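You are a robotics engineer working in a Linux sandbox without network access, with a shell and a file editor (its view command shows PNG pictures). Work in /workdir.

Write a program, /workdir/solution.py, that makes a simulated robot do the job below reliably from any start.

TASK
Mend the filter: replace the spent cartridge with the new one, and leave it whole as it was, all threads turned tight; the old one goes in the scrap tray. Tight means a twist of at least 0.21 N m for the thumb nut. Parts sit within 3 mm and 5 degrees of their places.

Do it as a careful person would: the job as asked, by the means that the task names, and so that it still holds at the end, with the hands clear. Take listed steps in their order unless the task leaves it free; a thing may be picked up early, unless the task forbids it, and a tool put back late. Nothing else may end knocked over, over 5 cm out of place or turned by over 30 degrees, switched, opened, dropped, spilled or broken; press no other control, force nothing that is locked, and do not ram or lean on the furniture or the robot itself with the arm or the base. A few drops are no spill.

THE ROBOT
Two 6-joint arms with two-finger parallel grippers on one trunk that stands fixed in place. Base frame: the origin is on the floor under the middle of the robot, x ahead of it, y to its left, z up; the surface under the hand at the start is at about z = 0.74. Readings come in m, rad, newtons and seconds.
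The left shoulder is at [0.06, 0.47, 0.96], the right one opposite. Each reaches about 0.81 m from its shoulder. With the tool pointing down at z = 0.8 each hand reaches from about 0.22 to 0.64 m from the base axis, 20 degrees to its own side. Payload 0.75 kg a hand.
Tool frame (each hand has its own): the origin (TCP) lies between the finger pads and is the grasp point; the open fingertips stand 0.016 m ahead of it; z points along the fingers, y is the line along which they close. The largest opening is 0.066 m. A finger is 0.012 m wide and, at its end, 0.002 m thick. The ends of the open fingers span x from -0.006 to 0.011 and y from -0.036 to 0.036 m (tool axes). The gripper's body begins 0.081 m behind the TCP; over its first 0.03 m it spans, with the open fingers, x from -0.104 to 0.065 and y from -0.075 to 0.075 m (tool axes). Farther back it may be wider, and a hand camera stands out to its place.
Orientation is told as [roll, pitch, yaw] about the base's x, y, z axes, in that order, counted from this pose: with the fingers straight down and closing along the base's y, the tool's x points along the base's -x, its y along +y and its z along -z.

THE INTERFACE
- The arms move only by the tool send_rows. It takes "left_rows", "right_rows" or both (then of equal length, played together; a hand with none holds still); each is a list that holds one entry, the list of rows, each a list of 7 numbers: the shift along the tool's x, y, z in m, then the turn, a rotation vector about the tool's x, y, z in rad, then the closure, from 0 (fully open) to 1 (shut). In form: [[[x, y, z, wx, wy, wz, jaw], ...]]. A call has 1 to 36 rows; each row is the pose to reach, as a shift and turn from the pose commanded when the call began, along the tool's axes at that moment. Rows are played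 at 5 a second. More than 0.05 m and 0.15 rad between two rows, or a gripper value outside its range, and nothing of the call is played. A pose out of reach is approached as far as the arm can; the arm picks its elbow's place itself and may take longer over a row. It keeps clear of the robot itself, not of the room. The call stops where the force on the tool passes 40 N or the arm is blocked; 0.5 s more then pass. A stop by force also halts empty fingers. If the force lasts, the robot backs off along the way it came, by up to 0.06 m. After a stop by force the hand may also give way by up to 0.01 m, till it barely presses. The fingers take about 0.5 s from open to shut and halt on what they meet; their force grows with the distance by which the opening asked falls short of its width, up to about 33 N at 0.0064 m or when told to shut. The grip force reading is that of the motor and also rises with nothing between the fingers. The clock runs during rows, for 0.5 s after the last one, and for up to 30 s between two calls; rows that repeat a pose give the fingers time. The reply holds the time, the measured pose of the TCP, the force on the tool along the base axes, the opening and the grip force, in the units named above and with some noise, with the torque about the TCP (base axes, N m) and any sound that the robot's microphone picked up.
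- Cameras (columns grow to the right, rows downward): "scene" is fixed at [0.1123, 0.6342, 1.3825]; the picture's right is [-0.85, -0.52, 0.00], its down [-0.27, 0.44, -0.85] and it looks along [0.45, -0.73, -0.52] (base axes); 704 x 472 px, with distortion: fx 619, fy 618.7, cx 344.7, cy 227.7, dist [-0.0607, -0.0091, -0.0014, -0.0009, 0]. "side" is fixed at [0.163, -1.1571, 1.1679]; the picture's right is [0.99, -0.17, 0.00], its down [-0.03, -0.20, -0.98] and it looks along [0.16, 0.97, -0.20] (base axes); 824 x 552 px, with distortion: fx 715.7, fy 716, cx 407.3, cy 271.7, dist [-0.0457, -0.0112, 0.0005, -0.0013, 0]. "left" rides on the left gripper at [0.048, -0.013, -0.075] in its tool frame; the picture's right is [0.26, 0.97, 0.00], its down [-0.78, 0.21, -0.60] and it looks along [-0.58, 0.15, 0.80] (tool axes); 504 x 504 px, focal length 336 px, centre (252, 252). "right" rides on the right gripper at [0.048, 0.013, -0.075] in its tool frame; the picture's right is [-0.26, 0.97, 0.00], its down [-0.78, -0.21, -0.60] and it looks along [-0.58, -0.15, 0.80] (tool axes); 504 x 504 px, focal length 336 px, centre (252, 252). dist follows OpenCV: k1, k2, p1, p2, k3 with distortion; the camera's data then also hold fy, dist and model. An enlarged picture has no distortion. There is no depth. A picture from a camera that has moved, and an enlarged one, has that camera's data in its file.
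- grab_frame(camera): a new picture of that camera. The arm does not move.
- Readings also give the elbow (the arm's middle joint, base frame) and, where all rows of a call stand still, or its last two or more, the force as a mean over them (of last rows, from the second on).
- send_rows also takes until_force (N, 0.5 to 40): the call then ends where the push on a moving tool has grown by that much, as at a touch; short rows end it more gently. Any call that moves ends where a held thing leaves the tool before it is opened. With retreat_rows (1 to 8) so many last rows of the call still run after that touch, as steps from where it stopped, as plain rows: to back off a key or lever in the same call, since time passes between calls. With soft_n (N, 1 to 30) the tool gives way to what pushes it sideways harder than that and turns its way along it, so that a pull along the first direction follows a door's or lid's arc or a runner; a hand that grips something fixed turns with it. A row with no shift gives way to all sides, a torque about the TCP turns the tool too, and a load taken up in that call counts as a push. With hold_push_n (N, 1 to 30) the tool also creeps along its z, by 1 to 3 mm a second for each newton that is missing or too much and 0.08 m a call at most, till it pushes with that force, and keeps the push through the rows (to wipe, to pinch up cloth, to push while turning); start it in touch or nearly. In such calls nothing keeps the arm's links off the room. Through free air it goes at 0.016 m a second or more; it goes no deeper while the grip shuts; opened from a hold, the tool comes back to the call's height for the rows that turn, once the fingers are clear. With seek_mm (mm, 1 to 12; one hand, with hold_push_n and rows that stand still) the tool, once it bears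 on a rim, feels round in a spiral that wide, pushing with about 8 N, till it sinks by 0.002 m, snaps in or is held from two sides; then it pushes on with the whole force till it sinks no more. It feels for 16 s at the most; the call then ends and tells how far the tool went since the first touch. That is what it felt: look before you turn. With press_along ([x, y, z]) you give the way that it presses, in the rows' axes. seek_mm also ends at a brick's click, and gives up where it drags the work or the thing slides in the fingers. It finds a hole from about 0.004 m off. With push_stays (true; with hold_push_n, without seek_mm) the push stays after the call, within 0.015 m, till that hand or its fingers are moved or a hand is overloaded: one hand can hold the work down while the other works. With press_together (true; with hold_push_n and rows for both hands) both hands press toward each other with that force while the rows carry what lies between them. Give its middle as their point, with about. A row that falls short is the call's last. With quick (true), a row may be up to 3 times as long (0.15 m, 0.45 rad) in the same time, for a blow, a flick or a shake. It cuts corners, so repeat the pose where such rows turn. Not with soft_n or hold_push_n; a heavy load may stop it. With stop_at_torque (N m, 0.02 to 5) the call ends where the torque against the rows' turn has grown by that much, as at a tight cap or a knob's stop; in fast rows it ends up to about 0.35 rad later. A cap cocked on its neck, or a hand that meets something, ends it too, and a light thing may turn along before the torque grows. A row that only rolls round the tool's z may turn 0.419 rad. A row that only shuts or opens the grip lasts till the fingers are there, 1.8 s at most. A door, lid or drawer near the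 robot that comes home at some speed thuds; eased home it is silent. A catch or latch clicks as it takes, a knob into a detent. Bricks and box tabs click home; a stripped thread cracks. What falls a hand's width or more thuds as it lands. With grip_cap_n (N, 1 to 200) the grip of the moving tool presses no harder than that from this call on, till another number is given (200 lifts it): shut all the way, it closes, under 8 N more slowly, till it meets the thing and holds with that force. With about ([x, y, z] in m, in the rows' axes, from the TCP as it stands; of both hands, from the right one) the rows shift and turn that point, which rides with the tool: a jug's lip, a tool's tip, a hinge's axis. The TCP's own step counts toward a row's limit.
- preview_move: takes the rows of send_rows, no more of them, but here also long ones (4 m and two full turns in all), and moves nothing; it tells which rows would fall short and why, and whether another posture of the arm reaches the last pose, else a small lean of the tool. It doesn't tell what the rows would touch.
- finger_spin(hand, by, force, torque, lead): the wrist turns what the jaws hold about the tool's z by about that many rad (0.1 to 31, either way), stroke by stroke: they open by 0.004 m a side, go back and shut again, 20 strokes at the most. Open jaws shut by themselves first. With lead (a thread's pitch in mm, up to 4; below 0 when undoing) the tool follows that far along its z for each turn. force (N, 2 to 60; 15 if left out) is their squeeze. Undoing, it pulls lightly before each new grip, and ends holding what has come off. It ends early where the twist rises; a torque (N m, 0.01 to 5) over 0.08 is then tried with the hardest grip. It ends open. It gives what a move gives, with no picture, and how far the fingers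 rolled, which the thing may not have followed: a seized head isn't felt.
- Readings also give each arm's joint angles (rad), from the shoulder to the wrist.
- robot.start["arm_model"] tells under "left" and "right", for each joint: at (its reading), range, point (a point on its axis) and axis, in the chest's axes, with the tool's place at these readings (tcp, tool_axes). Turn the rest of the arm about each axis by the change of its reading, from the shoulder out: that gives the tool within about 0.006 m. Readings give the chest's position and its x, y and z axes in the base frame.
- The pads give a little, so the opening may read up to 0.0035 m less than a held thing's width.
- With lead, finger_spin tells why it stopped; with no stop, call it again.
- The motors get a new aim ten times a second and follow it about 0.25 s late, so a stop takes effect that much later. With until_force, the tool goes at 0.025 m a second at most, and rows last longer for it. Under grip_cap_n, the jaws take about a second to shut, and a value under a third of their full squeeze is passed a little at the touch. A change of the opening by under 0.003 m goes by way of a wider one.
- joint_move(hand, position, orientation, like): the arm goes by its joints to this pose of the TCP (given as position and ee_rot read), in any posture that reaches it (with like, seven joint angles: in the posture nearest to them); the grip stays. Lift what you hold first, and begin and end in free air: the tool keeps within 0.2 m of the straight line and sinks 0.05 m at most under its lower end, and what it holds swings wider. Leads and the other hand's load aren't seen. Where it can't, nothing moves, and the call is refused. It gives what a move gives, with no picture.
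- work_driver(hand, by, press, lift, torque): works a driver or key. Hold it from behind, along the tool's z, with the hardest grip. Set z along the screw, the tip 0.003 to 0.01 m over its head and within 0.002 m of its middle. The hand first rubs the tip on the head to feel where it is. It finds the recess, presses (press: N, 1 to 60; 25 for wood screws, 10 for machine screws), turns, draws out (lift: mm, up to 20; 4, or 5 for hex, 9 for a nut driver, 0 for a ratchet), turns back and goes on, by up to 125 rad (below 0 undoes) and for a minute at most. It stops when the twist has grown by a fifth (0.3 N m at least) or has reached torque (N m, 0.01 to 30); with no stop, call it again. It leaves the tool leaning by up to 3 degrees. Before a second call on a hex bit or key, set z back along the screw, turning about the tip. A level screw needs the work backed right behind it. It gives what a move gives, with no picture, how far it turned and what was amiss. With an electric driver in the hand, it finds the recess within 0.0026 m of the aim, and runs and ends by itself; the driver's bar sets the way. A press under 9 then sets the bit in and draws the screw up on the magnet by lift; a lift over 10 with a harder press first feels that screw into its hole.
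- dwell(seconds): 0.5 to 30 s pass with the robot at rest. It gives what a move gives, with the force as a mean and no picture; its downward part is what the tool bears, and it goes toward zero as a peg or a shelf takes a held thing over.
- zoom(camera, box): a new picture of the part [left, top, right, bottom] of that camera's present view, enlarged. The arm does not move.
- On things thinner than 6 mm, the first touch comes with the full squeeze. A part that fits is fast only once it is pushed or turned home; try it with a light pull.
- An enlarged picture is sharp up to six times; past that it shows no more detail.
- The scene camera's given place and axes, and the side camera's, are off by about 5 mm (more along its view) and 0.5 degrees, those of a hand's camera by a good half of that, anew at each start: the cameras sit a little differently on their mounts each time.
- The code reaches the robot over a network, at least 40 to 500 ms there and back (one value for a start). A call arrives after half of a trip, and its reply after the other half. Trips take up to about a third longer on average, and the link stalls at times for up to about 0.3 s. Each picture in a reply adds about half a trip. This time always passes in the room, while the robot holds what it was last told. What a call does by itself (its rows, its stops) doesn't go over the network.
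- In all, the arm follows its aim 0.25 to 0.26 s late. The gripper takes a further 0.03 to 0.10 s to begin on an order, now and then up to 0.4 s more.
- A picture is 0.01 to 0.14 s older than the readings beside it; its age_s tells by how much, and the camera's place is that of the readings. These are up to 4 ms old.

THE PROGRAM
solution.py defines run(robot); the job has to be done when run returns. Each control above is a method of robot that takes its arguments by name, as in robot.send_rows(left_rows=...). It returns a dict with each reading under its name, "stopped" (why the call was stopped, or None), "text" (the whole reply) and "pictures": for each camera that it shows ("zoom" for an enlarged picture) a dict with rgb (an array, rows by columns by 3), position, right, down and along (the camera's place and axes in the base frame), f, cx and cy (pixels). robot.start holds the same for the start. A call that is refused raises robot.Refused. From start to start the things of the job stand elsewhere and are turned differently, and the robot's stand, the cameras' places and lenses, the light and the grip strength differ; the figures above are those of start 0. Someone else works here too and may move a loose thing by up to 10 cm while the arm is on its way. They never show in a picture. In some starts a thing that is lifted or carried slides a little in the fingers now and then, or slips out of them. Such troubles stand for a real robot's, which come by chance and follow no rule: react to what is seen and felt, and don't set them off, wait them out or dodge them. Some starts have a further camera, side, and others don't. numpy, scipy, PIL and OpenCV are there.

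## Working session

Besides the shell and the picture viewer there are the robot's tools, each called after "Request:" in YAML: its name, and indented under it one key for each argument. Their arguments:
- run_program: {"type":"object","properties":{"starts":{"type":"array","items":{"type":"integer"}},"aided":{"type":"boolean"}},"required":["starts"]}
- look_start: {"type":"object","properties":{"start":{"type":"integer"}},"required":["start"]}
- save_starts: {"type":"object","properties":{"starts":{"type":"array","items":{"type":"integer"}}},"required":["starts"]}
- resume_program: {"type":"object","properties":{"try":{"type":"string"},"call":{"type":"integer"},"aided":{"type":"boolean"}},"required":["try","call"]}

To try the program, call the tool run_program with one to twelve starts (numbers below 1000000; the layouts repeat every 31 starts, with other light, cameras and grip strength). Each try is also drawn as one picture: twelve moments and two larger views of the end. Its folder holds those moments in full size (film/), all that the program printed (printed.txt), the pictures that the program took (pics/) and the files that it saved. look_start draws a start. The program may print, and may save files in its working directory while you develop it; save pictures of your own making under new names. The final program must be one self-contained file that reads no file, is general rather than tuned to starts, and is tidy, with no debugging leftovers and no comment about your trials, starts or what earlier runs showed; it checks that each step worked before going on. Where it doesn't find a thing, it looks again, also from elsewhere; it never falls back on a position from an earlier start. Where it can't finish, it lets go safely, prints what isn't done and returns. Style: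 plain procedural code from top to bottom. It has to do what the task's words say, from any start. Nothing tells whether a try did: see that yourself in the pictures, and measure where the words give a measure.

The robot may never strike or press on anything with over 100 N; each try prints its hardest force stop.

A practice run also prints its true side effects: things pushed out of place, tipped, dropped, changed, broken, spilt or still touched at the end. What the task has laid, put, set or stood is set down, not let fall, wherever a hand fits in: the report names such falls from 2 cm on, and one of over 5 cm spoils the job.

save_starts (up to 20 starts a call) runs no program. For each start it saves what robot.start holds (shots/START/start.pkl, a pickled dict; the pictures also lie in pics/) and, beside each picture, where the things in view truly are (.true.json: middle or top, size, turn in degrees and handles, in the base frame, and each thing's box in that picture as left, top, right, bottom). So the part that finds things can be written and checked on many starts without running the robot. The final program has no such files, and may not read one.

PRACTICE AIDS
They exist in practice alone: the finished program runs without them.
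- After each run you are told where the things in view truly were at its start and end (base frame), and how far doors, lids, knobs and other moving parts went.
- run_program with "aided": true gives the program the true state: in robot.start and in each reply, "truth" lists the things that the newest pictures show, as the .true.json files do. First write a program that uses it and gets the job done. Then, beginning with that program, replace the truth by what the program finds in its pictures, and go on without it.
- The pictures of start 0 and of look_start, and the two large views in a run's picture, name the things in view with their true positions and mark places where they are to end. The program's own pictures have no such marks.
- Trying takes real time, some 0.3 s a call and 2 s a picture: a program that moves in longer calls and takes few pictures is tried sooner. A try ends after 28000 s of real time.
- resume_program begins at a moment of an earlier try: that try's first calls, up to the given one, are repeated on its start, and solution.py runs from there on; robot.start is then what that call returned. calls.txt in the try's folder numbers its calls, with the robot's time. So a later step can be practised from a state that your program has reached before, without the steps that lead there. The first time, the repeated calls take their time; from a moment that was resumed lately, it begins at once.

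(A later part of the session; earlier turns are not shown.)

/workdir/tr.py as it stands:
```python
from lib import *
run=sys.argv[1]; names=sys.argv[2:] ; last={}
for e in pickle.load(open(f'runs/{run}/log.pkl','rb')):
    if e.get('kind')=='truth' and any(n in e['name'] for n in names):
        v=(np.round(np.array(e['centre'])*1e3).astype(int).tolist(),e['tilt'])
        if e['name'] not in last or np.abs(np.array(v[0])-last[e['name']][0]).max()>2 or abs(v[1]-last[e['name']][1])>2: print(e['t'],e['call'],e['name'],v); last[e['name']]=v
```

```bash
cd /workdir && export OPENBLAS_NUM_THREADS=1; grep -n -B7 -A12 "does not stand" runs/018_start11/dbg.txt | cut -c1-200; python3 tr.py 018_start11 nut | tail -12; grep -h "pull" runs/018_*/dbg.txt | cut -c1-90 | awk '{print $2,$3,$4,$5,$6,$7,$8}' | tr '\n' ';' | cut -c1-1500
```

```text
241-      TRUE nut [0.0, 0.0, 144.0] yaw 130.0 tilt 0 mine-true [-1.3, 0.7, 8.7] t 471.6
242-  tight q7 0.318 w 0.0286 twist 0.345
243-      TRUE nut [0.0, 0.0, 144.0] yaw 128.0 tilt 0 mine-true [-1.3, 0.7, 8.7] t 472.8
244-  tight q7 0.274 w 0.0286 twist 0.398
245-      TRUE nut [0.0, 0.0, 144.0] yaw 126.0 tilt 0 mine-true [-1.3, 0.7, 8.7] t 474.0
246-  see nut [-1.3, 0.8, 0.9, -1.5, -3.5] match 0.34 128
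247-      TRUE nut [0.0, 0.0, 144.0] yaw 126.0 tilt 0 mine-true [-0.3, -0.4, 0.5] t 477.7
248:Trying again: the thumb nut does not stand where it was put
249-   truth [('new cartridge', [0.433, 0.02, 0.817], 0), ('filter bell', [0.434, 0.02, 0.822], 0), ('thumb nut', [0.433, 0.02, 0.884], 0), ('spent cartridge', [0.429, -0.201, 0.791], 0), ('scrap tray
250-  hand left fix [-0.8, 0.3, 0.0, -0.0, -0.8, -1.7] match 0.51 391
251-  see nut [0.0, -0.1, -3.3, 0.7, -3.1] match 0.44 128
252-  hand left fix [1.3, 0.2, 0.1, -2.7, 0.1, 4.7] match 0.50 374
253-  hand left fix [0.1, -0.5, 0.2, 1.7, 1.6, 1.5] match 0.48 366
254-STOP ['chest position: [0.0001, -0.0001, 0.9599]', 'chest axes: [[1.0, 0.0, -0.0001], [0.0, 1.0, 0.0001], [0.0001, -0.0001, 1.0]]', 'stopped in row 2 (left hand): the torque grew by the amount ask
255-  on [0.1, -1.5, 160.7] q7 -0.07 w 0.0308 twist -0.214 [-2.6   4.6   0.9  -0.07 -0.26 -0.22]
256-      TRUE nut [0.0, 0.0, 144.0] yaw 133.0 tilt 0 mine-true [0.0, 0.0, 0.5] t 493.7
257-  tight q7 -0.071 w 0.0305 twist 0.102
258-      TRUE nut [0.0, 0.0, 144.0] yaw 133.0 tilt 0 mine-true [0.0, 0.0, 0.5] t 494.9
259-  tight q7 -0.111 w 0.0305 twist 0.187
260-      TRUE nut [0.0, 0.0, 144.0] yaw 133.0 tilt 0 mine-true [0.0, 0.0, 0.5] t 496.6
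130.3 71 thumb nut ([433, 20, 901], 2)
132.5 72 thumb nut ([433, 20, 916], 3)
134.6 73 thumb nut ([434, 19, 926], 5)
138.3 75 thumb nut ([404, 201, 919], 0)
141.8 77 thumb nut ([401, 200, 776], 0)
144.4 79 thumb nut ([403, 199, 751], 0)
346.8 204 thumb nut ([434, 20, 923], 4)
348.8 206 thumb nut ([434, 23, 912], 3)
350.6 208 thumb nut ([432, 19, 906], 3)
354.6 210 thumb nut ([433, 20, 892], 0)
389.6 222 thumb nut ([433, 20, 889], 0)
439.5 240 thumb nut ([433, 20, 886], 0)
[-0.1, -0.6, 3.3] [ 6.1 9.3 1.2;[0.3, 0.7, 12.6] [ 2.6 2.5 0.8;[-0.1, 0.4, 8.6] [ 1.5 -0.7 0.;[0.1, 0.4, 8.4] [-2. 3. -0.1 -0.03;[-0.4, 0.5, 7.6] [ 0. 0.7 -1.1;[-0.2, -0.2, 8.8] [ 0.6 1. -1.2;[0.3, -0.1, 9.0] [ 2.5 -1.8 -0.8;[-1.1, 0.2, 8.4] [ 2.5 -2.7 -0.7;[-0.8, -1.2, 9.6] [-0.4 -0.6 -0.5 0.07;[0.3, -0.2, 12.2] [ 2.7 -4.2 0.8;[-0.3, -0.4, 3.2] [ 5.7 7.9 0.;[-0.0, 0.1, -0.0] [ 2. 1.8 -4.1;[-0.7, 0.1, 8.3] [ 1. 2.1 -1.5;[-1.1, 0.5, 4.1] [ 0. -1.9 -0.6;[-0.5, 0.2, 9.2] [ 1.4 -2.2 -1.;
```

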